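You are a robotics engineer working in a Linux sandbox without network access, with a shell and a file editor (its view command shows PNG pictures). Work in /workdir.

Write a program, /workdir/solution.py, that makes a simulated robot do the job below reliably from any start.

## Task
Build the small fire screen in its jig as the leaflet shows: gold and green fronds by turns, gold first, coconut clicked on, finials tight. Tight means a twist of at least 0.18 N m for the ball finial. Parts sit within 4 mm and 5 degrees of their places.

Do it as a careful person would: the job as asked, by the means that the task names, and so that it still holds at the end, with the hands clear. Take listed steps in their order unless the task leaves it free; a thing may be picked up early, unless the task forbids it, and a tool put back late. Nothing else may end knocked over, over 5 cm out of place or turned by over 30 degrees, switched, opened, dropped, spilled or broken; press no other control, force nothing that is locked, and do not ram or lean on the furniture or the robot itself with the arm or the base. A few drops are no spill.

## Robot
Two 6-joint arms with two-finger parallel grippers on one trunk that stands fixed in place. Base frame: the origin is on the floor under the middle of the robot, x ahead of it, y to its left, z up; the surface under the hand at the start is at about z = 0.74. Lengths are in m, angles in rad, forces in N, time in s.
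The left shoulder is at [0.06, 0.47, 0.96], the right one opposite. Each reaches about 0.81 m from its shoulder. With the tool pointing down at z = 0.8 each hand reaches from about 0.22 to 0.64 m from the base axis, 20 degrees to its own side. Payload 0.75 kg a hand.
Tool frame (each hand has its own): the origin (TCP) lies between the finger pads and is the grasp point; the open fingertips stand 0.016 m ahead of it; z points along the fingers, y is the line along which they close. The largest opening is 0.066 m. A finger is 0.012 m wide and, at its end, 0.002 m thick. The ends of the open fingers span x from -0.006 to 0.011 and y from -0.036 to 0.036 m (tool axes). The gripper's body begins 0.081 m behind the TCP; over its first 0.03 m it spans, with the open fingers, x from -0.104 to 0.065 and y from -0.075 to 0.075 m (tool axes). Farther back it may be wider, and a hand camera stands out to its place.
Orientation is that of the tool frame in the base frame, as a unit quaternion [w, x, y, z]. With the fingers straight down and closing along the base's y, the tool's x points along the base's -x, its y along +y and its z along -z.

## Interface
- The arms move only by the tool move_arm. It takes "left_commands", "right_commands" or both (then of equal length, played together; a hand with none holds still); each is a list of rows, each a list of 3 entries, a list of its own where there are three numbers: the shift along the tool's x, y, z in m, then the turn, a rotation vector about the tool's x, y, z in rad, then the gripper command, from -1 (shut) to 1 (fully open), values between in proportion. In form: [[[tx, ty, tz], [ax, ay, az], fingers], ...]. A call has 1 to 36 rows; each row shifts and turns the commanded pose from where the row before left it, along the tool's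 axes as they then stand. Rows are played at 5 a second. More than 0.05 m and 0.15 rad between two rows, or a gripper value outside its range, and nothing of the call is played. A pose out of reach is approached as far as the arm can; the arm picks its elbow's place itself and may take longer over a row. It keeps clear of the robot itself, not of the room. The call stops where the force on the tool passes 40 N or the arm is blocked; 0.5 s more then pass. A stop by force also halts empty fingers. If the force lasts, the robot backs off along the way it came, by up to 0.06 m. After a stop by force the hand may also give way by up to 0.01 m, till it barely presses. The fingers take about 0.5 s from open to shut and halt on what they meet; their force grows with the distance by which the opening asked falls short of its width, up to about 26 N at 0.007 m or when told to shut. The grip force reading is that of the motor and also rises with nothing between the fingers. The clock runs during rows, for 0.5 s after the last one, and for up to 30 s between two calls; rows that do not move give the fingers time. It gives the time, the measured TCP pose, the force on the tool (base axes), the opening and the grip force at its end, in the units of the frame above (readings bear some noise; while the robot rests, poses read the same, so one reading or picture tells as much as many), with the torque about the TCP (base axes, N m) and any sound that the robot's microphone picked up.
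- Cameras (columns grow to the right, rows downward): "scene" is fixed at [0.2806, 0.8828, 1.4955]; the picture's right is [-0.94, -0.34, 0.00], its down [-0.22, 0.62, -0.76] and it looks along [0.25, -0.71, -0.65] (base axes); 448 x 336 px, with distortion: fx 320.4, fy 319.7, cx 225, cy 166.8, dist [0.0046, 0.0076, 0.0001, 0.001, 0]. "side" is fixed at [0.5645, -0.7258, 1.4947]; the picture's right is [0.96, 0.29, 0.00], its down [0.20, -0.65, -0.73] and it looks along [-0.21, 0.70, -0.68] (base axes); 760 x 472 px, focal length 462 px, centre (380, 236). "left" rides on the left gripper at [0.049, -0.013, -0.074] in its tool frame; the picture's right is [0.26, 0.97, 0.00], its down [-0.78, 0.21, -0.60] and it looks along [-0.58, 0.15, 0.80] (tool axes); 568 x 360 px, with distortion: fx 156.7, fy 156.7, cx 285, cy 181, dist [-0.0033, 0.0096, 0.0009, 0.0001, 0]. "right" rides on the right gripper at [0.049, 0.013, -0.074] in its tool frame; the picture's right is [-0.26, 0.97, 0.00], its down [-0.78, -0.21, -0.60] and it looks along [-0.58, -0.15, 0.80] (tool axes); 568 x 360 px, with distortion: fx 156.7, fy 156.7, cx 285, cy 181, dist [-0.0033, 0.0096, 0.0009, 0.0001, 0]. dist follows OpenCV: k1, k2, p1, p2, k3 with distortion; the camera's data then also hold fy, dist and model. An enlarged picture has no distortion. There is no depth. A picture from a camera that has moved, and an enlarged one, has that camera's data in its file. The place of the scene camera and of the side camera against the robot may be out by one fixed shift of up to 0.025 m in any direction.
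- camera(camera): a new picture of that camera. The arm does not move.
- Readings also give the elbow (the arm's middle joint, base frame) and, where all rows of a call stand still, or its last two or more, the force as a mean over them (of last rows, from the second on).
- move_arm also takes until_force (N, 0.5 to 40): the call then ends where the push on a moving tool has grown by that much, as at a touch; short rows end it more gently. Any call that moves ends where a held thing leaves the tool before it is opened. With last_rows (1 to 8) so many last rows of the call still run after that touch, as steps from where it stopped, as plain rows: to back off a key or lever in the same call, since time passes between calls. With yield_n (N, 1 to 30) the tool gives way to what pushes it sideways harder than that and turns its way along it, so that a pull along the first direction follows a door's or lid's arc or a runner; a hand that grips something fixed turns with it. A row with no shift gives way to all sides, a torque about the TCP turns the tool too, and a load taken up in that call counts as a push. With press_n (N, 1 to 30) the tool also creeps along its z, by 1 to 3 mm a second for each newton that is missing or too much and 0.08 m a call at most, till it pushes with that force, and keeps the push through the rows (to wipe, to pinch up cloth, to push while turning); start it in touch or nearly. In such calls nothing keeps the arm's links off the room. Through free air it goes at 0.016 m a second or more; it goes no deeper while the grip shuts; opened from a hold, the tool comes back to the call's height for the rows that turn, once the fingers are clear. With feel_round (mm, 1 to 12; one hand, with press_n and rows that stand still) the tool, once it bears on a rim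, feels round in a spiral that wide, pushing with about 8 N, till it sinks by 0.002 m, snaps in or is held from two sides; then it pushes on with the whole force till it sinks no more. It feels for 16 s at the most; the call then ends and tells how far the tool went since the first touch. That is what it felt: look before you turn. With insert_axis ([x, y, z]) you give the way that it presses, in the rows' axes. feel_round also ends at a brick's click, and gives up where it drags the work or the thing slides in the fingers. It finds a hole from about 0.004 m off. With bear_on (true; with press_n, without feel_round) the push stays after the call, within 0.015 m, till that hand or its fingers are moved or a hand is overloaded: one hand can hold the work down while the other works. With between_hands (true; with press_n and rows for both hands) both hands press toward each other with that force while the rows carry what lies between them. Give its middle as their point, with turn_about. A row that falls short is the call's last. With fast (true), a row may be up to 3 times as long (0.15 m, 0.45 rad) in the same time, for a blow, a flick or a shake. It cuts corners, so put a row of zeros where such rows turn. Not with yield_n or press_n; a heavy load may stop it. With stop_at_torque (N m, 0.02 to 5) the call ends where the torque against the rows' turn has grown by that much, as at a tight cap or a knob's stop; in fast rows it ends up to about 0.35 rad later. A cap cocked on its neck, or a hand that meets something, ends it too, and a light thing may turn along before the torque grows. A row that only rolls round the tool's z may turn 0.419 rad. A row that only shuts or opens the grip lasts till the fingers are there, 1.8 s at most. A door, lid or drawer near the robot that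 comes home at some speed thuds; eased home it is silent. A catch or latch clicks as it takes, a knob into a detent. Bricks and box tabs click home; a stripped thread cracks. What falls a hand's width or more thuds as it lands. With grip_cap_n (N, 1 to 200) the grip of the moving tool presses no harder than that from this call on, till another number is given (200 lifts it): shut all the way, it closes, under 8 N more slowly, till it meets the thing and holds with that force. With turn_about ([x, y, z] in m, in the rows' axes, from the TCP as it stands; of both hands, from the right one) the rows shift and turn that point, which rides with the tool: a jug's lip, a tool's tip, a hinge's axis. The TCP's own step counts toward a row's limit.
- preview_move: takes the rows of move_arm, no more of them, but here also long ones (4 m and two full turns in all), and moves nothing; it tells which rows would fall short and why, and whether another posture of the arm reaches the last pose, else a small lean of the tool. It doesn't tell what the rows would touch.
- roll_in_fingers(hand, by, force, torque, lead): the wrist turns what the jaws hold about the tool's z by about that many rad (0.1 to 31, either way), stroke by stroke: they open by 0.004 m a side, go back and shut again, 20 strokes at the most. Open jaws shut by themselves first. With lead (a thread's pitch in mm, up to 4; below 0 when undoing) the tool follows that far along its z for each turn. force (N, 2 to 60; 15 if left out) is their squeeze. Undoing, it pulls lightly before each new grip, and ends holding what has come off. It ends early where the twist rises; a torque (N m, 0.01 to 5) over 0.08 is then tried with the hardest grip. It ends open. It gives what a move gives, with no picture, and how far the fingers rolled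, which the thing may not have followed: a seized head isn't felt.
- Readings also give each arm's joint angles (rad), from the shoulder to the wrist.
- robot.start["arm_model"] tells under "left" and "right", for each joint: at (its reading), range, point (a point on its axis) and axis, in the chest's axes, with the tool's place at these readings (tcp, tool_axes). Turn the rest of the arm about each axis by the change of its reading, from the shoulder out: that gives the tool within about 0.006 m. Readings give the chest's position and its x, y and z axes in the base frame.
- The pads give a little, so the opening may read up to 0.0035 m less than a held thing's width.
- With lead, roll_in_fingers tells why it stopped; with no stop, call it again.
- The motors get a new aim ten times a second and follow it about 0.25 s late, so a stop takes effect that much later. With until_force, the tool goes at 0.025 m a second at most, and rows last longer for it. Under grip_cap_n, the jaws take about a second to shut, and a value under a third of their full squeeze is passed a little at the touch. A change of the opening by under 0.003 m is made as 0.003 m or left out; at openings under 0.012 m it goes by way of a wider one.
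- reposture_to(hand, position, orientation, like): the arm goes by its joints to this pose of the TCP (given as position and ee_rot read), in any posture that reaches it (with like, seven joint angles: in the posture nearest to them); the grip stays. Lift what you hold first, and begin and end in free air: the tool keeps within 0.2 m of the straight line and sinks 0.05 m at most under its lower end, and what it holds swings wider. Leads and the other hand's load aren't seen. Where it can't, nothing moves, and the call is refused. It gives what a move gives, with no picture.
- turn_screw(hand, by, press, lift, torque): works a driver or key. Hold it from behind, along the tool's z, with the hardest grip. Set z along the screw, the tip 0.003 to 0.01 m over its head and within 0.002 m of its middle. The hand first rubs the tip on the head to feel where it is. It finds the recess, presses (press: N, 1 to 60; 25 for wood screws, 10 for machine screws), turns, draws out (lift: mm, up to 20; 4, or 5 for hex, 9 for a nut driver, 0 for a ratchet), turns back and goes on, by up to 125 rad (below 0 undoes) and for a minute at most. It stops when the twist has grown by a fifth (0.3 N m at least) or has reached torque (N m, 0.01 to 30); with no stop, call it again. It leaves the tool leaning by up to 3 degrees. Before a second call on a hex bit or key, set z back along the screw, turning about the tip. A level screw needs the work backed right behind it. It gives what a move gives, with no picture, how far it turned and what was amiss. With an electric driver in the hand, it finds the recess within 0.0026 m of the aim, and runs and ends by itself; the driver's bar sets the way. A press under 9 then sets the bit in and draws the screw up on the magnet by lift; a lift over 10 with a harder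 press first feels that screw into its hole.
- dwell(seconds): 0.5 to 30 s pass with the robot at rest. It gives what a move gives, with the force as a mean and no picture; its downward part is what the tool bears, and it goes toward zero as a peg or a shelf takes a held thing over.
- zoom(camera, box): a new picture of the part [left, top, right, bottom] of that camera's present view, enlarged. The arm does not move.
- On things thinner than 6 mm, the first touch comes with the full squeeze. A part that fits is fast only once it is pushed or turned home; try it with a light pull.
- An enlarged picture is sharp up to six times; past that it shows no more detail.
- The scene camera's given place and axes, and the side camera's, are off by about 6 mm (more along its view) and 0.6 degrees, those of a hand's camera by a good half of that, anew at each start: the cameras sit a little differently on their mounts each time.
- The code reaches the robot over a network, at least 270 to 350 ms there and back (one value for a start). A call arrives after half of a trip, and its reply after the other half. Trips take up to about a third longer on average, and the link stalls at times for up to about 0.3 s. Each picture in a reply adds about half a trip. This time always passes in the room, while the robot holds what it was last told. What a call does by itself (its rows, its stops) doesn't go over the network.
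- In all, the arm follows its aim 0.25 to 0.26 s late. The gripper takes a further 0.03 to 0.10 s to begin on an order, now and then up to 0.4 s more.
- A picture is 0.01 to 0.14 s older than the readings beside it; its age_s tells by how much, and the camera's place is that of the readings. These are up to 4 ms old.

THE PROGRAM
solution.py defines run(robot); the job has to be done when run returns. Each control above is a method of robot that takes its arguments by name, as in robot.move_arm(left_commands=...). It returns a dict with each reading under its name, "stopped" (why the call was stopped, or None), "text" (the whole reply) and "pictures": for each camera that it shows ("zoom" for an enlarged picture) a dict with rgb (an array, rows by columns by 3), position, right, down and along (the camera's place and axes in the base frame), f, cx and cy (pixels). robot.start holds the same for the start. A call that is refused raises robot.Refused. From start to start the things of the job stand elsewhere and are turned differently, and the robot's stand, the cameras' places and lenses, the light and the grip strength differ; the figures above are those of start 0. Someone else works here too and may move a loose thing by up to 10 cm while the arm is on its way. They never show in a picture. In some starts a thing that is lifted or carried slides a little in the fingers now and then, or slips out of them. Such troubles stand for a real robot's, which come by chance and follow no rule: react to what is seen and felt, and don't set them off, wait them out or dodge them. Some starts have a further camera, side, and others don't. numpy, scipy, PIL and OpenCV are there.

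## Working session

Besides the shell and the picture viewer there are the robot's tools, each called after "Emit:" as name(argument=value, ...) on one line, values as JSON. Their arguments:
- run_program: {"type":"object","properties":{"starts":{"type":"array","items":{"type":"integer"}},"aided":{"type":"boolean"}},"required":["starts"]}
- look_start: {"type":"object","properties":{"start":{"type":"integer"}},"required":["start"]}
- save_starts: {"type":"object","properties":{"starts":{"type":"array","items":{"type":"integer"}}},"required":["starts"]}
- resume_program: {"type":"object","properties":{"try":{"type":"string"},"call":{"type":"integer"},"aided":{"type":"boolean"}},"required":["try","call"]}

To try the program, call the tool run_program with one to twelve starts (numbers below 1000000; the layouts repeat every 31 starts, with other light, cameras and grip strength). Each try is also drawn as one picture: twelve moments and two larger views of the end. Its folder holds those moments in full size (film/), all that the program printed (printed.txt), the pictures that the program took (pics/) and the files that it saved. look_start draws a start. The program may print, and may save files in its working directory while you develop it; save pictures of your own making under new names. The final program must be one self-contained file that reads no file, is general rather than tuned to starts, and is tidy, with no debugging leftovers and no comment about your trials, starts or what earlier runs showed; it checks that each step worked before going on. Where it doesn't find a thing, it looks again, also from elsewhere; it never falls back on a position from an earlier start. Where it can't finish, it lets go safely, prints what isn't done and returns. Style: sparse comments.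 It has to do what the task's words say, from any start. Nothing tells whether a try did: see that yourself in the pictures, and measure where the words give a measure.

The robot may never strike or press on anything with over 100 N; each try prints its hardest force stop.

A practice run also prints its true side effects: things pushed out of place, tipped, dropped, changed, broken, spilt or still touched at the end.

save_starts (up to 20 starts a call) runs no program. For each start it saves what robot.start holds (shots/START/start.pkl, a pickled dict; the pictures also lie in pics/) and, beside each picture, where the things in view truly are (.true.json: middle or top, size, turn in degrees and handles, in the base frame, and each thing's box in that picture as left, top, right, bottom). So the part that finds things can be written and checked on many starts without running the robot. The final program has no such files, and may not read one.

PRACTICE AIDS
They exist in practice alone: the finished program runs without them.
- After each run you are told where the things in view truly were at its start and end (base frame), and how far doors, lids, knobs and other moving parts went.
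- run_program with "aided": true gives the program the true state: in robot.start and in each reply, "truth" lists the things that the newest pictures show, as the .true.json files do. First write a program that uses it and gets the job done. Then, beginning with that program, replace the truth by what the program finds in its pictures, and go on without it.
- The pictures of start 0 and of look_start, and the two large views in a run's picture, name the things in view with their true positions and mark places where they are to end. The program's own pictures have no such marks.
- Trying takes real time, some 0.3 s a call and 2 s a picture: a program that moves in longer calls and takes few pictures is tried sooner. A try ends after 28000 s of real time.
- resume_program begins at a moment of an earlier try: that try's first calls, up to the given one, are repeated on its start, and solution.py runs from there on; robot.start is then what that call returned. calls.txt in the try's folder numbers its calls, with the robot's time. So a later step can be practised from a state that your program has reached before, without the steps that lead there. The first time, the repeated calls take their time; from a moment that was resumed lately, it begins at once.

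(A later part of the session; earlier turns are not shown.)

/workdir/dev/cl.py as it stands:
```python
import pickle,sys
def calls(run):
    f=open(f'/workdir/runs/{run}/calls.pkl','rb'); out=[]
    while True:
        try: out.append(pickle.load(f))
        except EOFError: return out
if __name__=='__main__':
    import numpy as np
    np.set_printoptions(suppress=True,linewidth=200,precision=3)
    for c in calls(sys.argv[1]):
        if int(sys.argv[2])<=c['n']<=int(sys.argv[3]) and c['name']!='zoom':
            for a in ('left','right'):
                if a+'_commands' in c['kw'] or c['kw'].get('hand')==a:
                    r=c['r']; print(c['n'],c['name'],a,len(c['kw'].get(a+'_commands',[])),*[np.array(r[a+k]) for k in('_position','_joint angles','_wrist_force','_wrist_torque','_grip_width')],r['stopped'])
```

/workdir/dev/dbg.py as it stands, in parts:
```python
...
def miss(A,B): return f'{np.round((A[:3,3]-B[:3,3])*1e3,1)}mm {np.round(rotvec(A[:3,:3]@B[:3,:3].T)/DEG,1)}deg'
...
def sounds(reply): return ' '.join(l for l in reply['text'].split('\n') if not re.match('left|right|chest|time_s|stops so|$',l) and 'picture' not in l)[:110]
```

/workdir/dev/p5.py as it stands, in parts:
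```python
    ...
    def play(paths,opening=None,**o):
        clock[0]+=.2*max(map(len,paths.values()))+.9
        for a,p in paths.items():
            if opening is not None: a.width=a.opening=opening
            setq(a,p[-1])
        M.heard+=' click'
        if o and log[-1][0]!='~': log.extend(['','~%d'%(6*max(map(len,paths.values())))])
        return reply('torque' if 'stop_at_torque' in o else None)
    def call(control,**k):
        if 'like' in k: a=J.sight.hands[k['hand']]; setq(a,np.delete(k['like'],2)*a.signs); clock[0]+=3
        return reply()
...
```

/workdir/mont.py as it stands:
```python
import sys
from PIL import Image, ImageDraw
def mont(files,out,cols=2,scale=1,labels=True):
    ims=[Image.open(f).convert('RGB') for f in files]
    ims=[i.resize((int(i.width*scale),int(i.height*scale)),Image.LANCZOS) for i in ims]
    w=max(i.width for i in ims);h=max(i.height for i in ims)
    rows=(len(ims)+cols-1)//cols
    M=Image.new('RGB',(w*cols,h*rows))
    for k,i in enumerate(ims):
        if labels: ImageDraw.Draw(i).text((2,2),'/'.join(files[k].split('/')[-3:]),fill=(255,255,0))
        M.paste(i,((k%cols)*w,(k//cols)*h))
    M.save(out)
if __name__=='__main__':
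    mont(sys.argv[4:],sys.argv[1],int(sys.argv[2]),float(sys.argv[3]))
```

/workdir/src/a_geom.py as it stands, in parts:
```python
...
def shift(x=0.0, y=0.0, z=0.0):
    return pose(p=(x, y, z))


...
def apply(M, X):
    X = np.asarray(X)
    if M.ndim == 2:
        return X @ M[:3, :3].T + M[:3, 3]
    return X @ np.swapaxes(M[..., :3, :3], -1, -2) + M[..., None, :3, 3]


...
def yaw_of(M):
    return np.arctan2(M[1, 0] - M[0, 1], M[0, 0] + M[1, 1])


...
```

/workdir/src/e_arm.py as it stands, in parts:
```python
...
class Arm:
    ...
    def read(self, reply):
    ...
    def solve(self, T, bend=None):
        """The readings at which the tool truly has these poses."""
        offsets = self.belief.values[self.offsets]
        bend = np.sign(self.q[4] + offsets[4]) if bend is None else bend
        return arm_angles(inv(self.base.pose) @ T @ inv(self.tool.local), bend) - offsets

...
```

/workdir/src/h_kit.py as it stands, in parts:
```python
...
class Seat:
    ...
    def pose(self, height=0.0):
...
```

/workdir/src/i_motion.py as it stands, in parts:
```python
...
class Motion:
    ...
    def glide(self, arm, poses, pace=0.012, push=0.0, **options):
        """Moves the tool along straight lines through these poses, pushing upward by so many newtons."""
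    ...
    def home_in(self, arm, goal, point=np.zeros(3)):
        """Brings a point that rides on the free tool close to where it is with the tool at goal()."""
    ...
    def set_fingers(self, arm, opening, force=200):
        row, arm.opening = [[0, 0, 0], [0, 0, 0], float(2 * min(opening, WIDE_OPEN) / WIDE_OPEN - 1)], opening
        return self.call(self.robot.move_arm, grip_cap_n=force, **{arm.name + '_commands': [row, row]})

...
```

```bash
cd /workdir; rm -f v/*; ls runs/011_start46/look_02[3-6]* | tr '\n' ' '; python mont.py v/a.png 1 0.9 runs/011_start46/look_0233* runs/011_start46/look_0240*; ./lg 011_start46 "^.233 " 8 170;  ./lg 011_start47 "plan trunk" 400 170 | grep -E "plan|TROU|====|grip" | cut -c1-170
```

```text
runs/011_start46/look_0233_35.jpg runs/011_start46/look_0240_36.jpg runs/011_start46/look_0255_37.jpg runs/011_start46/look_0260_38.jpg runs/011_start46/look_0264_39.jpg runs/011_start46/look_0265_40.jpg runs/011_start46/look_0265_41.jpg runs/011_start46/look_0265_42.jpg runs/011_start46/look_0265_43.jpg runs/011_start46/look_0265_44.jpg runs/011_start46/look_0269_45.jpg 233 look drooping gold frond [ls] [-0.1 -0.5 0.2] [-0.3 0.9 -0.9] drooping :0.88/1176 gold rack:0.93/2983
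234 glide 0.0 [-0.9 -2.2 -0.8] [-0.2 -0.4 -0.3] [1.4 0.2 0.7] [0.01 0.11 -0.11] 
235 glide 0.0 [-1.4 -1.2 -2.] [-0.3 0. -0.2] [-5.2 -0.6 0.2] [-0.04 -0.08 0.09] 
236 glide 0.0 [-0.8 0.2 -0.7] [0.2 0.3 0.2] [0.3 -0.1 -2.5] [0.01 -0.02 -0.01] 
237 grip drooping gold frond 4.5 5.0
238 glide 2 [-1.7 0.4 -7.7] [0.3 0.7 -0.2] [-0.3 -1.1 -7.7] [0.12 -0.16 0.21] 
240 look drooping gold frond [ls] [-1.2 -0.6 -2.9] [6.6 1.9 -0.8] drooping :0.85/1176 gold rack:0.21/2840 panel rac:0.92/937
241 STOP move_arm stopped in row 12 (left hand): the held thing left the tool; the coanded pose is now the measured one
241 TROUBLE a move was stopped: the drooping gold frond slipped out
37 plan trunk [inf inf] []
37 plan trunk [inf inf] []
37 plan trunk [inf inf] []
37 plan trunk [inf 37.14] ['lay down left at [0, 27, 80] tilt 12>15 lee 0.45 0.18 q4 0.8 1.3', 'keep left at [0, 27, 80] tilt 15>12 lee 0.18 0.45 q4 1.3 0.8']
42 grip trunk 19.6 19.400000000000002
54 ===== clear call 54
54 plan foot [8.45 inf] ['hand over right at [30, 0, 26] tilt 64>44 lee 0.58 0.49 q4 1.0 0.8', 'fit left at [0, 0, 70] tilt 99>51 lee 0.60 0.52 q4 1.4 1.1']
54 plan foot [16.59 inf] ['hand over right at [0, 0, 38] tilt 43>46 lee 0.47 0.47 q4 0.9 1.4', 'fit left at [0, 0, 83] tilt 58>58 lee 0.46 0.36 q4 0.7 -0.6']
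61 grip foot 7.8 7.6
71 grip foot 12.4 12.8
92 ===== foot call 92
92 plan foot [2.19] ['fit right at [0, 0, 70] tilt 45>48 lee 0.59 0.19 q4 0.8 0.4']
98 grip foot 12.0 12.8
120 ===== foot call 120
120 plan socketed rail [1.46] ['fit left at [0, 0, 12] tilt 4>4 lee 0.66 0.39 q4 0.9 1.2']
126 grip socketed rail 20.4 21.8
149 ===== socketed rail call 149
149 plan trunk [11.64 inf] ['hand over left at [0, 8, 40] tilt 7>46 lee 0.14 0.67 q4 1.2 0.9', 'fit right at [0, 27, 80] tilt 97>70 lee 0.67 0.19 q4 1.1 0.4']
154 grip trunk 20.8 21.2
155 TROUBLE a move was stopped: the trunk slipped out
162 plan trunk [11.72 inf] ['hand over left at [0, 27, 80] tilt 9>93 lee 0.31 0.79 q4 1.0 1.4', 'fit right at [0, 8, 40] tilt 41>59 lee 0.55 0.17 q4 0.8 0.5']
170 grip trunk 19.6 19.400000000000002
179 grip trunk 20.6 21.2
204 ===== trunk call 204
204 plan drooping gold frond [3.41] ['fit left at [0, 0, 4] tilt 24>22 lee 0.53 0.64 q4 1.1 0.9']
211 grip drooping gold frond 19.6 20.800000000000004
235 ===== drooping gold frond call 235
235 plan drooping green frond [6.09] ['fit right at [0, 0, 4] tilt 62>60 lee 0.25 0.20 q4 0.5 0.4']
242 grip drooping green frond 19.6 20.800000000000004
268 ===== drooping green frond call 268
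268 plan arching gold frond [3.59] ['fit left at [0, 0, 4] tilt 44>41 lee 0.53 0.71 q4 1.2 0.9']
274 grip arching gold frond 19.6 20.800000000000004
278 TROUBLE a move was stopped: the arching gold frond slipped out
286 plan arching gold frond [inf 32.67] ['hand over left at [0, 0, 4] tilt 27>77 lee 0.63 0.55 q4 1.1 1.2', 'keep right at [5, 24, 5] tilt 49>50 lee 0.69 0.33 q4 0.9 0.5'
293 grip arching gold frond 7.4 8.0
303 grip arching gold frond 4.8 5.0
306 plan arching gold frond [inf 26.78] ['hand over right at [5, 24, 6] tilt 49>39 lee 0.68 0.64 q4 0.9 0.8', 'keep left at [0, 0, 4] tilt 111>63 lee 0.50 0.62 q4 1.7 0.8
312 grip arching gold frond 19.6 20.800000000000004
315 plan arching gold frond [inf 29.22] ['hand over left at [0, 1, 5] tilt 111>31 lee 0.52 0.72 q4 1.6 1.0', 'keep right at [8, 48, 4] tilt 71>48 lee 0.58 0.31 q4 1.3 0.8
321 grip arching gold frond 4.8 5.0
324 plan arching gold frond [6.61] ['hand over right at [8, 49, 6] tilt 72>89 lee 0.58 0.77 q4 1.3 1.3', 'fit left at [0, 0, 4] tilt 108>57 lee 0.61 0.35 q4 1.5 1.7']
330 grip arching gold frond 19.8 20.800000000000004
355 ===== arching gold frond call 355
355 plan arching green frond [11.97] ['hand over right at [8, -48, 4] tilt 33>107 lee 0.16 0.77 q4 1.1 1.3', 'fit left at [0, 0, 4] tilt 89>72 lee 0.81 0.59 q4 1.0 1.4']
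361 grip arching green frond 5.2 5.0
371 grip arching green frond 19.6 20.800000000000004
394 ===== arching green frond call 394
394 plan rising gold frond [3.52] ['fit left at [0, 0, 4] tilt 20>16 lee 0.65 0.48 q4 0.9 1.3']
399 TROUBLE the rising gold frond is not where it was expected
410 plan rising gold frond [2.76] ['fit left at [0, 0, 4] tilt 20>16 lee 0.57 0.53 q4 0.8 1.2']
415 grip rising gold frond 19.6 20.800000000000004
441 TROUBLE the rising gold frond does not sit in its place
441 plan rising gold frond [4.17] ['fit left at [0, 0, 4] tilt 25>22 lee 0.61 0.59 q4 1.0 1.0']
447 grip rising gold frond 19.6 20.800000000000004
```

View /workdir/v/a.png

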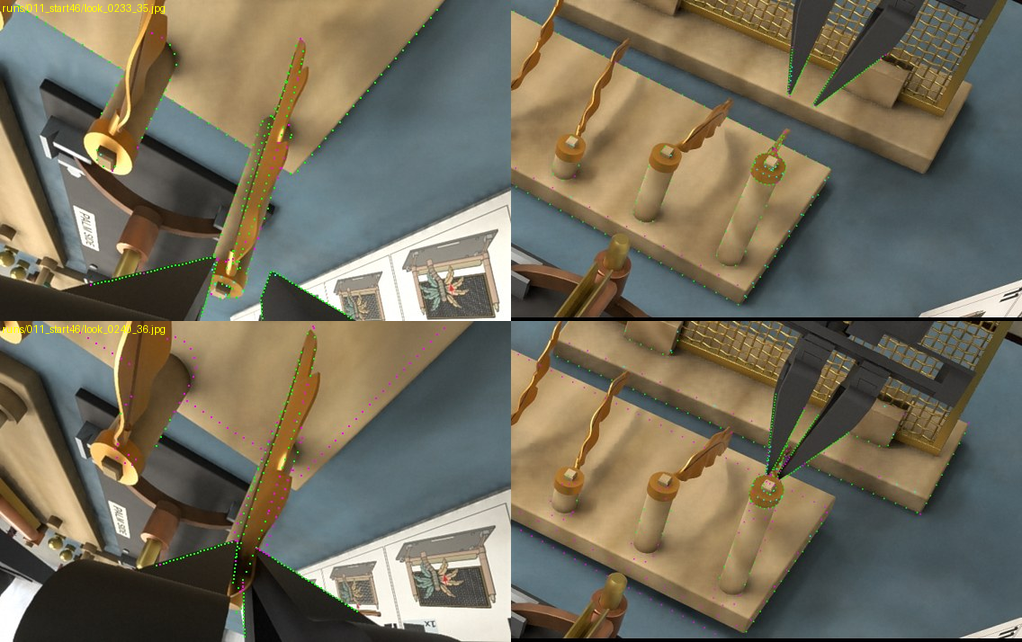

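```bash
cd /workdir; ./lg 011_start47 "plan rising gold" 62 150 | grep -v travel | sed 's/rising gold frond//'; ls runs/011_start47/look_0{39,4[0-5]}* | sed 's/.*look_//' | tr '\n' ' '
```

```text
394 plan  [3.52] ['fit left at [0, 0, 4] tilt 20>16 lee 0.65 0.48 q4 0.9 1.3']
397 look  [lr] [3.3 0.8 -1.3] [0.1 0.4 2.3] rising go:0.17/1171 gold rack:0.17/2122
399 look  [lrss] [-0.7 -2.1 -0.2] [-0.6 2.9 -0.4] rising go:0.15/2187 gold rack:0.06/5089
399 look  [lrss] [9.1 -8.2 7.] [-2.2 0.1 -10.7] rising go:0.26/2439 gold rack:0.07/5475
399 TROUBLE the  is not where it was expected
403 look  [ssr] [-0.7 -2.2 1.8] [-0.2 -3.6 -2.3] rising go:0.14/1522 gold rack:0.09/4801
404 look  [ssrl] [2.2 2.4 4.7] [-4.8 8.1 5.2] rising go:0.18/2725 gold rack:0.05/6522
404 look  [ssrl] [26.7 9. 11.2] [16.6 -16.7 9.3] rising go:0.30/2931 gold rack:0.06/6655
410 plan  [2.76] ['fit left at [0, 0, 4] tilt 20>16 lee 0.57 0.53 q4 0.8 1.2']
413 look  [lr] [0.6 -0.1 -0.2] [1.5 -1.6 0.7] rising go:0.77/1580 gold rack:0.15/2515 panel rac:0.94/378
414 glide 0.0 [0.3 0.4 -0.6] [-0. 0.2 -0.] [-2.9 0.5 1.4] [-0.03 0.01 -0.06] 
415 grip  19.6 20.800000000000004
416 glide 0 [-0.9 -0.6 -0.1] [-0.1 0.1 -0.2] [-0.3 0. -1.9] [-0.03 -0.08 0.] 
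418 look  [ls] [0.4 1. 0.9] [-0.4 -0.1 0.1] rising go:0.85/2122 gold rack:0.14/2841
420 look  [l] [-0.6 0.2 1.5] [-0.5 0.7 -2.6] rising go:0.65/1743 trunk:0.77/288 socketed :0.94/644 jig:0.68/924
420 look  [l] [-0.7 0.2 1.6] [-0.6 0.7 -2.7] rising go:0.63/1759 trunk:0.75/288 socketed :0.94/644 jig:0.68/924
420 look  [l] [0.5 0.3 -0.8] [-2.5 -3.2 2.4] rising go:0.88/1649 trunk:0.82/274 socketed :0.91/645 jig:0.90/564
421 glide 0.0 [-0.8 0.7 -1.8] [0. 0.1 -0.] [-1.9 1.8 0.2] [0.01 -0.02 0.04] 
422 look  [l] [-0.1 0.2 -0.2] [0.2 -0.3 0.] rising go:0.84/1643 trunk:0.81/196 socketed :0.81/773 jig:0.91/629
423 glide 0.0 [0.2 -0.3 1.4] [-0.3 0. 0.1] [-4.9 2.2 -2.] [0. -0.09 0.] 
424 glide 0 [1.2 0. 0.8] [0. 0.1 -0.3] [0.7 0.7 1.] [0.06 0.01 0.02] 
424 level 0 34.2
425 glide -3 [0.4 -0.9 0.9] [0.3 -0.1 -0.4] [4.3 -2.9 0.8] [-0.02 0.07 0.01] 
425 level 0 28.0
426 glide -3 [0.2 -1.3 2.1] [0. -0.3 -0.2] [4.1 -2.7 0.4] [0.08 0.08 -0.05] 
426 level 0 19.9
427 glide -3 [-0.2 -1.4 -0.8] [-0.2 0. -0.3] [1.1 -1.1 0.9] [0.03 0.07 0.] 
427 level 0 4.8
428 glide -3 [0.3 -1.2 0.7] [-0.3 0.1 -0.1] [0. -1.3 3.3] [0.03 0.07 0.01] 
428 level 0 0.7
429 glide 0.0 [-0. -1.3 0.1] [-0.1 -0.1 0.1] [4.9 -4.1 0.1] [-0.01 0.09 0.01] 
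430 look  [l] [-0.3 0.9 1.1] [0.3 1.8 0.9] rising go:0.86/1566 trunk:0.80/326 socketed :0.92/846 jig:0.89/637
430 misfit [5.06 1.52 1.84] [-0.9 1.3 5.] [-0.1 1.6 1.]
431 glide -3 [1.4 0.8 1.6] [0.1 -0.2 -0.2] [3.8 -2.4 2.8] [0.05 0.06 0.01] 
431 level 0 1.6
432 glide -3 [1.1 0.9 1.9] [0.1 -0.1 -0.1] [-0.3 -0.4 0.] [-0.04 -0.08 0.04] 
432 level 0 1.9
433 glide 0.0 [0.5 -0. 0.4] [-0.3 0.1 -0.] [0.9 -1.3 -0.8] [-0.04 -0.07 0.] 
434 look  [l] [-0.4 0.2 0.3] [0. 0.7 0.3] rising go:0.85/1569 trunk:0.87/351 socketed :0.89/795 jig:0.88/599
434 misfit [2.74 1.66 0.88] [-0.9 1.5 2.7] [-0.7 0.5 0.2]
435 glide -5 [1.8 1.2 0.7] [0.2 -0.2 0.1] [4.2 -2. 3.6] [0.04 0.09 0.01] 
435 level 1 2.4
436 glide 0.0 [0.8 0.3 0.2] [-0.1 0.1 0.2] [2.7 -1.8 -1.8] [-0.01 -0.08 0.03] 
437 look  [l] [-0.1 0.5 0.5] [-0.5 -0.2 -0.3] rising go:0.83/1582 trunk:0.85/387 socketed :0.92/875 jig:0.96/503
437 misfit [2.6 1.79 1.31] [-0.7 1.6 2.6] [-0.9 -0.9 0.1]
439 glide 0.0 [0.1 -0.8 0.9] [-0.1 0. -0.] [0.7 0.2 -2.1] [-0.07 0. 0.02] 
441 look  [ls] [-0.8 1.5 0.7] [-3.4 1.4 0.9] rising go:0.83/1350 trunk:0.74/534 socketed :0.75/835 foot:0.91/212 jig:0.91/1533
441 misfit [3.51 1.68 3.79] [-0.9 1.5 3.5] [-3.5 1. 1.1]
441 TROUBLE the  does not sit in its place
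441 plan  [4.17] ['fit left at [0, 0, 4] tilt 25>22 lee 0.61 0.59 q4 1.0 1.0']
444 look  [ls] [0.8 -1.8 -3.3] [0.2 0.5 0.4] rising go:0.86/1518 trunk:0.73/635 socketed :0.84/1230 foot:0.84/217 jig:0.72/1264
445 glide 0.0 [0. 0.8 -1.9] [-0. 0.3 -0.1] [-2.6 1.3 0.3] [0.05 0.03 -0.02] 
446 glide 0.0 [0.6 -0.5 -0.1] [0.1 -0.1 -0.] [0.7 -1. -1.] [0.02 0.01 -0.03] 
447 grip  19.6 20.800000000000004
448 glide 2 [-1.2 -0.2 -3.9] [0.3 0.4 -0.3] [1.2 -0.6 -5.6] [-0.02 -0.03 0.03] 
449 look  [l] [1.2 0.3 0.8] [2.7 -2.2 3.4] rising go:0.81/1691 jig:0.76/896 rail rack:1.00/92
451 look  [l] [-0.5 0.1 1.] [-1.1 0.3 -1.5] rising go:0.84/1657 trunk:0.33/344 socketed :0.48/566 jig:0.66/844
0393_63.jpg 0397_64.jpg 0399_65.jpg 0399_66.jpg 0403_67.jpg 0404_68.jpg 0404_69.jpg 0413_70.jpg 0418_71.jpg 0420_72.jpg 0420_73.jpg 0420_74.jpg 0422_75.jpg 0430_76.jpg 0434_77.jpg 0437_78.jpg 0441_79.jpg 0444_80.jpg 0449_81.jpg 0451_82.jpg 0453_83.jpg 
```

```bash
cd /workdir/dev; cat > tr.py <<'E'
"truth history: python tr.py RUN name [from to]"
from cl import calls
import sys,numpy as np
last={}
for c in calls(sys.argv[1]):
    if len(sys.argv)>3 and not int(sys.argv[3])<=c['n']<=int(sys.argv[4]): continue
    for t in c['r'].get('truth') or []:
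        if sys.argv[2] in t['name']:
            v=np.r_[np.array(t['centre'])*1e3,t['yaw']]; L=last.setdefault(t['name'],[])
            if not any(np.abs(v-w).max()<2.5 for w in L[-2:]): L.append(v); print(c['n'],t['name'][:13],v.round(1).tolist(),(np.array(t['size'])*1e3).round().astype(int).tolist() if 'size' in t else '')
E
python tr.py 011_start47 frond 0 0;  python tr.py 011_start47 frond 441 441; python tr.py 011_start47 "upright gold" ; python tr.py 011_start47 "trunk" 200 460; python -c "
from cl import calls
print(calls('011_start47')[441]['r']['truth'][0])"; cd ..; python mont.py v/a.png 1 0.9 runs/011_start47/look_0441* runs/011_start47/look_0444*
```

```text
0 drooping gold [601.0, 493.0, 813.0, -86.0] [73, 26, 86]
0 arching gold  [535.0, 513.0, 799.0, -86.0] [119, 23, 60]
0 rising gold f [463.0, 512.0, 794.0, -86.0] [124, 25, 41]
0 upright gold  [400.0, 490.0, 816.0, -86.0] [86, 23, 78]
0 drooping gree [635.0, -64.0, 813.0, -92.0] [73, 26, 85]
0 arching green [569.0, -86.0, 799.0, -92.0] [119, 23, 60]
0 rising green  [498.0, -87.0, 794.0, -92.0] [124, 25, 41]
0 upright green [434.0, -67.0, 816.0, -92.0] [86, 23, 78]
441 drooping gold [489.0, 179.0, 885.0, -89.0] [73, 26, 86]
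441 arching gold  [493.0, 202.0, 922.0, -90.0] [119, 23, 60]
441 rising gold f [490.0, 206.0, 966.0, -90.0] [124, 25, 41]
441 upright gold  [428.0, 461.0, 817.0, -90.0] [86, 23, 78]
441 drooping gree [490.0, 127.0, 893.0, -90.0] [73, 26, 85]
441 arching green [493.0, 105.0, 929.0, -90.0] [119, 23, 60]
441 rising green  [498.0, -87.0, 794.0, -92.0] [124, 25, 41]
441 upright green [434.0, -67.0, 816.0, -92.0] [86, 23, 78]
0 upright gold  [400.0, 490.0, 816.0, -86.0] [86, 23, 78]
275 upright gold  [398.0, 492.0, 826.0, -87.0] [86, 23, 78]
278 upright gold  [430.0, 461.0, 816.0, -89.0] [86, 23, 78]
395 upright gold  [429.0, 465.0, 812.0, -89.0] [86, 23, 78]
200 palm trunk [491.0, 138.0, 894.0, -90.0] [52, 22, 197]
278 palm trunk [493.0, 135.0, 894.0, -90.0] [52, 22, 197]
448 palm trunk [490.0, 137.0, 940.0, -90.0] [52, 22, 197]
450 palm trunk [488.0, 139.0, 936.0, -95.0] [52, 22, 197]
452 palm trunk [489.0, 140.0, 919.0, -94.0] [52, 22, 197]
459 palm trunk [494.0, 142.0, 918.0, -93.0] [52, 22, 197]
{'name': 'socketed copper rail', 'centre': [0.513, 0.21, 0.814], 'size': [0.345, 0.066, 0.044], 'yaw': -90.0, 'tilt': 1, 'foot_top_z': [0.791, 0.836]}
```

View /workdir/v/a.png

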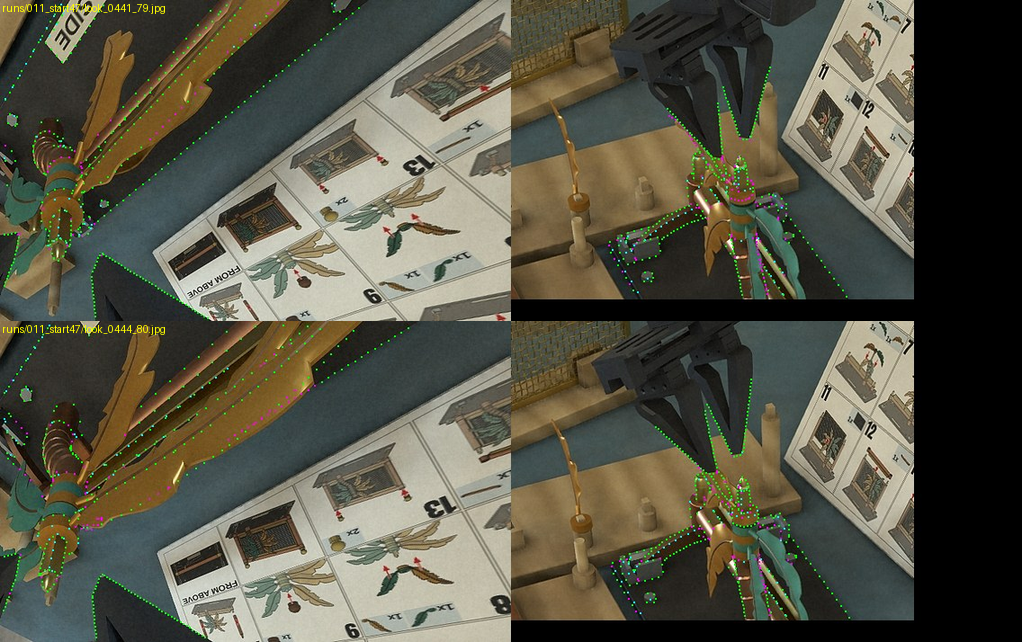

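```bash
cd /workdir/dev; cp cfg.py cfg_full.py; cat > cfg.py <<'E'
def go(J,r,ck):
    import lib
    seat=J.seats[17]; part=seat.part; arm=J.arms[0]; m=J.motion; log=r.log; lib.NOTE[0]=lambda *a:0
    M=seat.pose(1.7); T=arm.tool.pose; T=pose(T[:3,:3],apply(M,27.6*MM*EZ))@shift(-3*MM,0,-4*MM)
    at=lambda a:M@pose(rz(np.array(a)*DEG))@inv(M)@T
    m.glide(arm,[T]); m.glide(arm,at([-15,-30]))
    def tq(): 
        x=[m.call(r.dwell,seconds=.5) for _ in range(2)]; return np.mean([k['left_wrist_torque'][2] for k in x])
    for cap in (0,8,15,200):
        m.home_in(arm,lambda:at(-30))
        if cap: m.set_fingers(arm,0,cap)
        out=[round(tq(),2)]
        for a in (1,2,3,5,8,12,18,26):
            x=m.glide(arm,[at(-30-a)]); out.append(f"{a}:{x['left_wrist_torque'][2]:.2f}/{tq():.2f}/{arm.width*1e3:.1f}")
        log(cap,x['left_gripper_force'],*out,miss(arm.tool.pose,at(-56)))
        m.set_fingers(arm,.038); log(' open',round(tq(),2)); m.glide(arm,at([-45,-30]))
    for cap in (0,200):
      for lim in (.04,.08,.13,.18):
        m.home_in(arm,lambda:at(-30))
        if cap: m.set_fingers(arm,0,cap)
        x=m.glide(arm,at(-30-3*np.arange(1,11)),stop_at_torque=lim)
        log('lim',cap,lim,x['left_wrist_torque'],round(yaw_of(arm.tool.pose@inv(at(-30)))/DEG,1),arm.width,sounds(x))
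        m.set_fingers(arm,.038); m.glide(arm,at([-40,-30]))
    m.glide(arm,[arm.tool.pose@shift(z=-.045)])
E
```

```text
(no output)
```

Emit:
resume_program(try="011_start43", call=403, aided=true)

```text
start 43: the program ran to its end; ended at 777 s after 0 calls; force stops 0; side effects: none; picture: runs/012_start43/film.png
truly, at the start (base frame, m): socketed copper rail middle [0.384, 0.126, 0.796], turned -92.0 degrees; plain copper rail middle [0.315, 0.128, 0.782], turned -92.0 degrees; arched foot middle [0.597, -0.424, 0.787], turned -101.0 degrees; copper upright middle [0.53, -0.315, 0.875], turned -90.0 degrees; arched foot middle [0.396, -0.485, 0.752], turned -161.0 degrees; copper upright middle [0.58, -0.37, 0.875], turned -90.0 degrees; brass mesh panel middle [0.506, 0.608, 0.859], turned 0.0 degrees; palm trunk middle [0.372, 0.516, 0.75], turned 123.0 degrees; drooping gold frond middle [0.609, 0.381, 0.813], turned -88.0 degrees; arching gold frond middle [0.543, 0.402, 0.799], turned -87.0 degrees; rising gold frond middle [0.471, 0.403, 0.794], turned -88.0 degrees; upright gold frond middle [0.408, 0.382, 0.816], turned -87.0 degrees; drooping green frond middle [0.642, -0.138, 0.813], turned -79.0 degrees; arching green frond middle [0.582, -0.174, 0.799], turned -79.0 degrees; rising green frond middle [0.513, -0.191, 0.794], turned -79.0 degrees; upright green frond middle [0.446, -0.185, 0.816], turned -79.0 degrees
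truly, at the end (base frame, m): socketed copper rail middle [0.513, 0.11, 0.814], turned -90.0 degrees; plain copper rail middle [0.535, 0.11, 1.026], turned 90.0 degrees; arched foot middle [0.535, -0.05, 0.797], turned -90.0 degrees; copper upright middle [0.535, 0.27, 0.935], turned 49.0 degrees; arched foot middle [0.535, 0.27, 0.797], turned 90.0 degrees; copper upright middle [0.535, -0.05, 0.936], turned -116.0 degrees; brass mesh panel middle [0.535, 0.109, 0.917], turned -90.0 degrees; palm trunk middle [0.372, 0.516, 0.75], turned 123.0 degrees; drooping gold frond middle [0.609, 0.381, 0.813], turned -88.0 degrees; arching gold frond middle [0.543, 0.402, 0.799], turned -87.0 degrees; rising gold frond middle [0.471, 0.403, 0.794], turned -88.0 degrees; upright gold frond middle [0.408, 0.382, 0.816], turned -87.0 degrees; drooping green frond middle [0.642, -0.138, 0.813], turned -79.0 degrees; arching green frond middle [0.582, -0.174, 0.799], turned -79.0 degrees; rising green frond middle [0.513, -0.191, 0.794], turned -79.0 degrees; upright green frond middle [0.446, -0.185, 0.816], turned -79.0 degrees
```

```bash
cd /workdir; cut -c1-230 runs/012*/log.txt
```

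```text
[0 777s c1] resume /workdir/runs/011_start43/ck_403_777.2.pkl 777.2
[403 777s c1] CRASH Traceback (most recent call last):
  File "/workdir/dev/main.py", line 21, in run
    try: cfg['go'](J,r,ck)
         ~~~~~~~~~^^^^^^^^
  File "<string>", line 6, in go
  File "/workdir/src/i_motion.py", line 96, in glide
    path = self.line(arm, poses, pace)
  File "/workdir/src/i_motion.py", line 91, in line
    raise Trouble(f'the {arm.name} arm cannot follow a straight line')
lib.Trouble: the left arm cannot follow a straight line
```

```bash
cd /workdir/dev; sed -i 's/seat.pose(1.7)/seat.pose(1.7*MM)/' cfg.py
```

```text
(no output)
```

Emit:
resume_program(try="011_start43", call=403, aided=true)

```text
start 43: the program ran to its end; ended at 1024 s after 164 calls; force stops 0; side effects: none; picture: runs/013_start43/film.png
truly, at the start (base frame, m): socketed copper rail middle [0.384, 0.126, 0.796], turned -92.0 degrees; plain copper rail middle [0.315, 0.128, 0.782], turned -92.0 degrees; arched foot middle [0.597, -0.424, 0.787], turned -101.0 degrees; copper upright middle [0.53, -0.315, 0.875], turned -90.0 degrees; arched foot middle [0.396, -0.485, 0.752], turned -161.0 degrees; copper upright middle [0.58, -0.37, 0.875], turned -90.0 degrees; brass mesh panel middle [0.506, 0.608, 0.859], turned 0.0 degrees; palm trunk middle [0.372, 0.516, 0.75], turned 123.0 degrees; drooping gold frond middle [0.609, 0.381, 0.813], turned -88.0 degrees; arching gold frond middle [0.543, 0.402, 0.799], turned -87.0 degrees; rising gold frond middle [0.471, 0.403, 0.794], turned -88.0 degrees; upright gold frond middle [0.408, 0.382, 0.816], turned -87.0 degrees; drooping green frond middle [0.642, -0.138, 0.813], turned -79.0 degrees; arching green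 frond middle [0.582, -0.174, 0.799], turned -79.0 degrees; rising green frond middle [0.513, -0.191, 0.794], turned -79.0 degrees; upright green frond middle [0.446, -0.185, 0.816], turned -79.0 degrees
truly, at the end (base frame, m): socketed copper rail middle [0.513, 0.111, 0.814], turned -90.0 degrees; plain copper rail middle [0.535, 0.11, 1.026], turned 90.0 degrees; arched foot middle [0.535, -0.05, 0.797], turned -90.0 degrees; copper upright middle [0.535, 0.27, 0.935], turned 46.0 degrees; arched foot middle [0.535, 0.27, 0.797], turned 90.0 degrees; copper upright middle [0.535, -0.05, 0.935], turned -116.0 degrees; brass mesh panel middle [0.535, 0.109, 0.917], turned -90.0 degrees; palm trunk middle [0.372, 0.516, 0.75], turned 123.0 degrees; drooping gold frond middle [0.609, 0.381, 0.813], turned -88.0 degrees; arching gold frond middle [0.543, 0.402, 0.799], turned -87.0 degrees; rising gold frond middle [0.471, 0.403, 0.794], turned -88.0 degrees; upright gold frond middle [0.408, 0.382, 0.816], turned -87.0 degrees; drooping green frond middle [0.642, -0.138, 0.813], turned -79.0 degrees; arching green frond middle [0.582, -0.174, 0.799], turned -79.0 degrees; rising green frond middle [0.513, -0.191, 0.794], turned -79.0 degrees; upright green frond middle [0.446, -0.185, 0.816], turned -79.0 degrees
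```

```bash
cd /workdir; cut -c1-260 runs/013*/log.txt
```

```text
[0 777s c0] resume /workdir/runs/011_start43/ck_403_777.2.pkl 777.2
[431 817s c1] 0 0.2 0.06 1:-0.07/0.00/37.4 2:0.01/0.04/37.4 3:0.02/0.03/37.4 5:0.05/0.04/37.4 8:0.02/0.04/37.4 12:0.03/0.03/37.4 18:0.03/0.01/37.4 26:0.03/0.01/37.4 [0.3 0.3 0.3]mm [-0.   0.   0.2]deg
[434 821s c1]  open 0.0
[462 862s c1] 8 6.7 -0.07 1:0.07/0.11/25.6 2:0.12/0.12/25.6 3:0.09/0.11/25.6 5:0.12/0.12/25.6 8:0.10/0.10/25.6 12:0.07/0.02/25.2 18:0.03/0.03/24.8 26:0.05/0.06/24.1 [ 0.2 -0.3 -1.6]mm [-0.   0.1  0.4]deg
[465 866s c1]  open -0.02
[493 905s c1] 15 12.3 -0.02 1:0.15/0.11/25.2 2:0.18/0.12/25.2 3:0.18/0.12/25.2 5:0.24/0.16/25.2 8:0.22/0.14/25.6 12:0.13/0.14/24.8 18:0.12/0.14/24.5 26:0.09/0.08/23.8 [-0.4 -0.5 -0.9]mm [-0.3 -0.   0.6]deg
[496 909s c1]  open 0.02
[524 948s c1] 200 22.7 -0.02 1:0.16/0.11/25.2 2:0.21/0.15/24.8 3:0.27/0.16/24.8 5:0.30/0.18/24.8 8:0.24/0.16/24.8 12:0.17/0.12/24.1 18:0.32/0.20/24.1 26:0.26/0.16/23.8 [ 0.3 -0.  -1.6]mm [-0.4  0.   1.1]deg
[527 952s c1]  open 0.03
[530 961s c1] lim 0 0.04 [-0.01, -0.07, 0.0] -29.9 0.0378 
[533 969s c1] lim 0 0.08 [0.05, 0.03, 0.01] -29.8 0.0378 
[536 975s c1] lim 0 0.13 [-0.01, -0.09, 0.0] -29.8 0.0378 
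[539 982s c1] lim 0 0.18 [0.09, 0.06, 0.02] -29.8 0.0378 
[543 988s c1] STOP move_arm stopped in row 3 (left hand): the torque grew by the amount asked; the commanded pose is now the measured one
[543 988s c1] lim 200 0.04 [-0.25, -0.08, -0.28] -2.1 0.0252 stopped in row 3 (left hand): the torque grew by the amount asked; the commanded pose is now the measured one
[550 998s c1] STOP move_arm stopped in row 2 (left hand): the torque grew by the amount asked; the commanded pose is now the measured one
[550 998s c1] lim 200 0.08 [-0.17, -0.08, -0.18] -0.7 0.0234 stopped in row 2 (left hand): the torque grew by the amount asked; the commanded pose is now the measured one
[557 1008s c1] STOP move_arm stopped in row 3 (left hand): the torque grew by the amount asked; the commanded pose is now the measured one
[557 1008s c1] lim 200 0.13 [-0.03, -0.05, -0.16] -1.7 0.0245 stopped in row 3 (left hand): the torque grew by the amount asked; the commanded pose is now the measured one
[564 1018s c1] STOP move_arm stopped in row 3 (left hand): the torque grew by the amount asked; the commanded pose is now the measured one
[564 1018s c1] lim 200 0.18 [-0.08, 0.0, -0.17] -2.1 0.0241 stopped in row 3 (left hand): the torque grew by the amount asked; the commanded pose is now the measured one
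```

```bash
cd /workdir/dev; python - <<'E'
s=open('cfg.py').read(); s=s[:s.index("    def tq()")]+'''    def st(a,b,n,**o):
        m.glide(arm,[at(a)]); m.home_in(arm,lambda:at(a)); m.set_fingers(arm,0); out=[]
        e=np.linspace(a,b,n+1)
        for u,v in zip(e,e[1:]):
            x=m.play({arm:list(arm.solve(at(np.linspace(u,v,int(abs(v-u)/8.1)+2)[1:])))},**o); out.append(f"{x['left_wrist_torque'][2]:.2f}/{arm.width*1e3:.1f}"+'S'*bool(x['stopped']))
        m.set_fingers(arm,.038); log(b-a,o,*out,[t['yaw'] for t in r.truth if 'copper up' in t['name']])
    for k in range(3): st(-30,-62,1)
    for k in range(5): st(-62,-30,4)
    for k in range(7): st(-30,-62,4)
    for lim in(.2,.22,.25,.28,.32): st(-30,-62,1,stop_at_torque=lim); st(-30,-62,1)
    m.glide(arm,[arm.tool.pose@shift(z=-.045)])
'''
open('cfg.py','w').write(s)
E
```

```text
(no output)
```

Emit:
resume_program(try="011_start43", call=403, aided=true)

```text
start 43: the program ran to its end; ended at 996 s after 149 calls; force stops 0; side effects: none; picture: runs/014_start43/film.png
truly, at the start (base frame, m): socketed copper rail middle [0.384, 0.126, 0.796], turned -92.0 degrees; plain copper rail middle [0.315, 0.128, 0.782], turned -92.0 degrees; arched foot middle [0.597, -0.424, 0.787], turned -101.0 degrees; copper upright middle [0.53, -0.315, 0.875], turned -90.0 degrees; arched foot middle [0.396, -0.485, 0.752], turned -161.0 degrees; copper upright middle [0.58, -0.37, 0.875], turned -90.0 degrees; brass mesh panel middle [0.506, 0.608, 0.859], turned 0.0 degrees; palm trunk middle [0.372, 0.516, 0.75], turned 123.0 degrees; drooping gold frond middle [0.609, 0.381, 0.813], turned -88.0 degrees; arching gold frond middle [0.543, 0.402, 0.799], turned -87.0 degrees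; rising gold frond middle [0.471, 0.403, 0.794], turned -88.0 degrees; upright gold frond middle [0.408, 0.382, 0.816], turned -87.0 degrees; drooping green frond middle [0.642, -0.138, 0.813], turned -79.0 degrees; arching green frond middle [0.582, -0.174, 0.799], turned -79.0 degrees; rising green frond middle [0.513, -0.191, 0.794], turned -79.0 degrees; upright green frond middle [0.446, -0.185, 0.816], turned -79.0 degrees
truly, at the end (base frame, m): socketed copper rail middle [0.513, 0.11, 0.814], turned -90.0 degrees; plain copper rail middle [0.535, 0.11, 1.026], turned 90.0 degrees; arched foot middle [0.535, -0.05, 0.797], turned -90.0 degrees; copper upright middle [0.535, 0.27, 0.935], turned 51.0 degrees; arched foot middle [0.535, 0.27, 0.797], turned 90.0 degrees; copper upright middle [0.535, -0.05, 0.936], turned -113.0 degrees; brass mesh panel middle [0.535, 0.109, 0.917], turned -90.0 degrees; palm trunk middle [0.372, 0.516, 0.75], turned 123.0 degrees; drooping gold frond middle [0.609, 0.381, 0.813], turned -88.0 degrees; arching gold frond middle [0.543, 0.402, 0.799], turned -87.0 degrees; rising gold frond middle [0.471, 0.403, 0.794], turned -88.0 degrees; upright gold frond middle [0.408, 0.382, 0.816], turned -87.0 degrees; drooping green frond middle [0.642, -0.138, 0.813], turned -79.0 degrees; arching green frond middle [0.582, -0.174, 0.799], turned -79.0 degrees; rising green frond middle [0.513, -0.191, 0.794], turned -79.0 degrees; upright green frond middle [0.446, -0.185, 0.816], turned -79.0 degrees
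```

```bash
cd /workdir; cut -c1-160 runs/014*/log.txt | grep -v STOP | sed 's/^\[[^]]*\]//'
```

```text
 resume /workdir/runs/011_start43/ck_403_777.2.pkl 777.2
 -32 {} 0.20/23.0 [49.0, -116.0]
 -32 {} 0.25/23.8 [49.0, -116.0]
 -32 {} 0.30/23.0 [49.0, -116.0]
 32 {} -0.23/25.2 -0.14/25.2 -0.08/25.2 -0.05/25.2 [49.0, -116.0]
 32 {} -0.08/25.2 -0.03/25.2 -0.07/25.2 -0.07/25.2 [54.0, -116.0]
 32 {} -0.05/24.8 -0.03/24.8 -0.09/24.8 -0.11/24.8 [61.0, -116.0]
 32 {} -0.06/24.8 -0.03/24.8 -0.03/24.8 -0.07/24.8 [70.0, -116.0]
 32 {} -0.01/25.2 -0.03/25.2 -0.04/25.2 -0.06/25.2 [76.0, -116.0]
 -32 {} 0.06/24.8 0.10/24.8 0.07/24.8 0.02/24.8 [63.0, -116.0]
 -32 {} 0.03/25.2 0.02/25.2 0.05/25.2 0.04/25.2 [60.0, -116.0]
 -32 {} 0.06/24.8 0.01/24.8 0.03/24.8 0.02/24.8 [54.0, -116.0]
 -32 {} 0.04/24.8 0.03/24.8 0.04/25.2 0.06/24.8 [52.0, -116.0]
 -32 {} 0.07/25.2 0.17/25.2 0.24/25.2 0.29/25.2 [52.0, -116.0]
 -32 {} 0.19/24.5 0.18/24.1 0.25/23.8 0.28/23.0 [52.0, -116.0]
 -32 {} 0.20/24.8 0.21/24.5 0.25/23.8 0.22/23.0 [52.0, -116.0]
 -32 {'stop_at_torque': 0.2} -0.27/24.1S [52.0, -116.0]
 -32 {} 0.25/23.0 [52.0, -115.0]
 -32 {'stop_at_torque': 0.22} -0.23/24.1S [52.0, -115.0]
 -32 {} 0.26/22.7 [52.0, -115.0]
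 -32 {'stop_at_torque': 0.25} -0.24/23.4S [52.0, -115.0]
 -32 {} 0.27/22.7 [52.0, -115.0]
 -32 {'stop_at_torque': 0.28} 0.30/23.0 [52.0, -114.0]
 -32 {} 0.22/22.7 [51.0, -114.0]
 -32 {'stop_at_torque': 0.32} 0.26/22.7 [51.0, -114.0]
 -32 {} 0.26/23.4 [51.0, -113.0]
```

```bash
cd /workdir; grep -l crack runs/01[1-4]*/calls.pkl; for d in runs/00[5-9]* runs/01[01]*; do [ -f $d/log.txt ] && echo -n "${d##*/}:$(grep -c '] grip' $d/log.txt)/$(grep -c 'STOP.*left the tool' $d/log.txt) "; done | sed 's/_start/./g'; echo; ./lg 011_start44 "===== clear" 200 170 | grep -vE "level|misfit" | grep -B6 -A8 STOP; ./lg 011_start47 "^.154 " 3;  ./lg 011_start47 "^.274 " 4
```

```text
005.0:0/0 005.1:0/0 005.12:0/0 005.13:0/0 005.2:0/0 005.3:0/0 005.5:0/0 005.6:0/0 006.0:0/0 006.1:0/0 006.2:0/0 006.3:0/0 006.5:0/0 007.31:0/0 007.32:0/0 007.33:0/0 007.34:0/0 007.35:0/0 007.36:0/0 007.37:0/0 007.38:0/0 007.39:0/0 007.40:0/0 007.41:0/0 007.42:0/0 008.33:4/0 008.37:3/0 008.38:4/0 009.31:4/0 009.34:4/0 009.38:7/0 009.42:4/0 010.31:9/0 010.34:8/0 010.38:8/0 010.42:12/0 011.43:11/0 011.44:3/1 011.45:13/1 011.46:12/3 011.47:23/1 
80 travel right 2 18 [-0.8 -1.1 -0.9] [0.2 -0.1 -0.1] [0.31 0.57 1.77 -0.62 1.03 -1.28]
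82 look foot [sl] [-0.1 -0.1 0.4] [0.2 0.4 0.] foot:0.94/1541 foot rack:0.90/1616 green rac:0.93/570
83 glide 0.0 [0.2 -1.3 -0.4] [-0.2 -0. -0.1] [-0.7 0.6 1.4] [-0.03 0.04 -0.06] 
84 grip foot 12.3 12.8
85 glide 0 [-1.3 -1.6 -1.2] [-0.4 0.3 -0.3] [2.2 0. -4.4] [-0.02 -0.09 0.06] 
87 look foot [rl] [-1. -0.9 -1.1] [0.1 -1.7 0.5] foot:0.95/881 foot rack:0.90/1511 green rac:0.90/414
88 STOP move_arm stopped in row 12 (right hand): the held thing left the tool; the coanded pose is now the measured one
88 TROUBLE a move was stopped: the foot slipped out
89 travel right 2 15 [2.6 -0.1 -4.6] [-0.5 1.4 -0.4] [0.12 -0.95 2.32 0.53 1.16 -0.69]
96 plan foot [18.2 inf] ['hand over right at [0, 0, 70] tilt 18>104 lee 0.21 0.60 q4 0.4 1.3', 'fit left at [0, 0, 83] tilt 31>12 lee 0.39 0.62 q4 1.7 0.8']
96 plan foot [inf inf inf] []
97 travel right 2 19 [-2.1 -1.8 -3.6] [-0.4 0.4 -0.1] [0.23 0.36 2.08 -0.41 0.5 -1.69]
99 look foot [sr] [0.5 0.5 0.1] [-0.4 0.1 -0.4] foot:0.94/1069 foot rack:0.96/1566 green rac:0.90/196
100 glide 0.0 [-2.8 -2. -3.2] [0.1 0.3 0.] [-4.5 -1.4 4.1] [-0.04 0.08 -0.07] 
101 glide 0.0 [-2.5 -0.9 -2.4] [-0.3 0.5 -0.] [-0.6 -0.5 -2.7] [0.02 -0.01 -0.06] 
154 grip trunk 20.8 21.2
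155 STOP move_arm stopped in row 5 (left hand): the held thing left the tool; the coanded pose is now the measured one
155 TROUBLE a move was stopped: the trunk slipped out
156 travel left 2 22 [4. -1.2 -3.2] [-0.2 1.3 -0.5] [-0.21 -0.93 2.33 -0.43 1.16 0.65]
274 grip arching gold frond 19.6 20.800000000000004
275 glide 2 [-3.3 0.4 -6.8] [0.1 0.5 -0.7] [-0.9 -0.6 -8.1] [-0.01 -0.06 0.01] 
277 look arching gold frond [sl] [0.7 0.1 0.6] [-0.5 -2.2 3.3] arching g:0.91/969 gold rack:0.29/1617 panel rac:0.88/264
278 TROUBLE a move was stopped: the arching gold frond slipped out
279 travel left 2 24 [-0.9 -1.8 0.8] [-0. 0.4 -0.] [-0.26 -0.96 2.32 -0.39 1.15 0.59]
```

```bash
cd /workdir/dev; python - <<'E'
from cl import calls
import glob,numpy as np
for r,a,ns in(('011_start44','right',(84,85,88)),('011_start46','left',(137,138,141)),('011_start47','left',(154,155))):
    C=calls(r)
    for n in ns:
        x=C[n]['r']; print(r[-2:],n,x['time_s'],x[a+'_position'],x[a+'_wrist_force'],x[a+'_grip_width'],x[a+'_gripper_force'],[l for l in x['text'].split('\n') if 'sound' in l or 'heard' in l])
for d in sorted(glob.glob('/workdir/runs/00[7-9]*')+glob.glob('/workdir/runs/01[01]*')):
    C=calls(d.split('/')[-1]); print(d[-11:].replace('_start','.'),[int(np.median([c['r'][a+'_gripper_force'] for c in C if c['r'].get(a+'_gripper_force',0)>16] or [0])) for a in('left','right')],sum('left the tool' in str(c['r'].get('stopped')) for c in C),end='; ')
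E
python tr.py 011_start47 trunk 150 162;python tr.py 011_start46 rail 130 150; python tr.py 011_start44 foot 70 96
```

```text
44 84 86.3 [0.4803, -0.468, 0.7642] [0.8, -0.1, 3.5] 0.0123 24.9 []
44 85 88.2 [0.4791, -0.4691, 0.7927] [2.2, 0.0, -4.4] 0.0123 25.3 []
44 88 92.4 [0.4348, -0.3366, 0.8594] [0.3, 0.9, -1.8] 0.0 19.6 []
46 137 225.8 [0.3923, 0.0667, 0.7999] [-1.8, 2.4, 2.5] 0.021 27.0 []
46 138 228.0 [0.3932, 0.0663, 0.8464] [-0.3, -0.7, -6.9] 0.021 27.0 []
46 141 231.7 [0.4928, 0.0468, 0.8793] [1.5, -0.7, 0.2] 0.0 21.1 []
47 154 269.3 [0.6282, 0.6461, 0.762] [-5.4, -1.2, 1.0] 0.0208 32.9 []
47 155 271.4 [0.6298, 0.6457, 0.7955] [1.2, 0.6, -1.4] 0.0 24.5 []
007.31 [0, 0] 0; 007.32 [0, 0] 0; 007.33 [0, 0] 0; 007.34 [0, 0] 0; 007.35 [0, 0] 0; 007.36 [0, 0] 0; 007.37 [0, 0] 0; 007.38 [0, 0] 0; 007.39 [0, 0] 0; 007.40 [0, 0] 0; 007.41 [0, 0] 0; 007.42 [0, 0] 0; 008.33 [21, 20] 0; 008.37 [22, 22] 0; 008.38 [33, 33] 0; 009.31 [31, 30] 0; 009.34 [32, 33] 0; 009.38 [33, 33] 0; 009.42 [32, 31] 0; 010.31 [31, 30] 0; 010.34 [33, 33] 0; 010.38 [33, 32] 0; 010.42 [32, 32] 0; 011.43 [23, 23] 0; 011.44 [25, 25] 1; 011.45 [26, 26] 1; 011.46 [27, 26] 3; 011.47 [33, 33] 1; 150 palm trunk [591.0, 644.0, 750.0, -65.0] [52, 22, 197]
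155 palm trunk [599.0, 635.0, 750.0, -67.0] [52, 22, 197]
130 socketed copp [372.0, 62.0, 796.0, -91.0] [345, 66, 44]
130 plain copper  [304.0, 62.0, 782.0, -91.0] [345, 24, 36]
138 socketed copp [373.0, 61.0, 842.0, -90.0] [345, 66, 44]
141 socketed copp [416.0, 44.0, 774.0, -90.0] [345, 66, 44]
70 arched foot [725.0, -331.0, 796.0, -96.0] [24, 150, 94]
70 arched foot [479.0, -452.0, 755.0, -64.0] [24, 150, 94]
85 arched foot [477.0, -453.0, 783.0, -63.0] [24, 150, 94]
86 arched foot [725.0, -331.0, 796.0, -96.0] [24, 150, 94]
88 arched foot [464.0, -404.0, 756.0, 81.0] [24, 150, 94]
```

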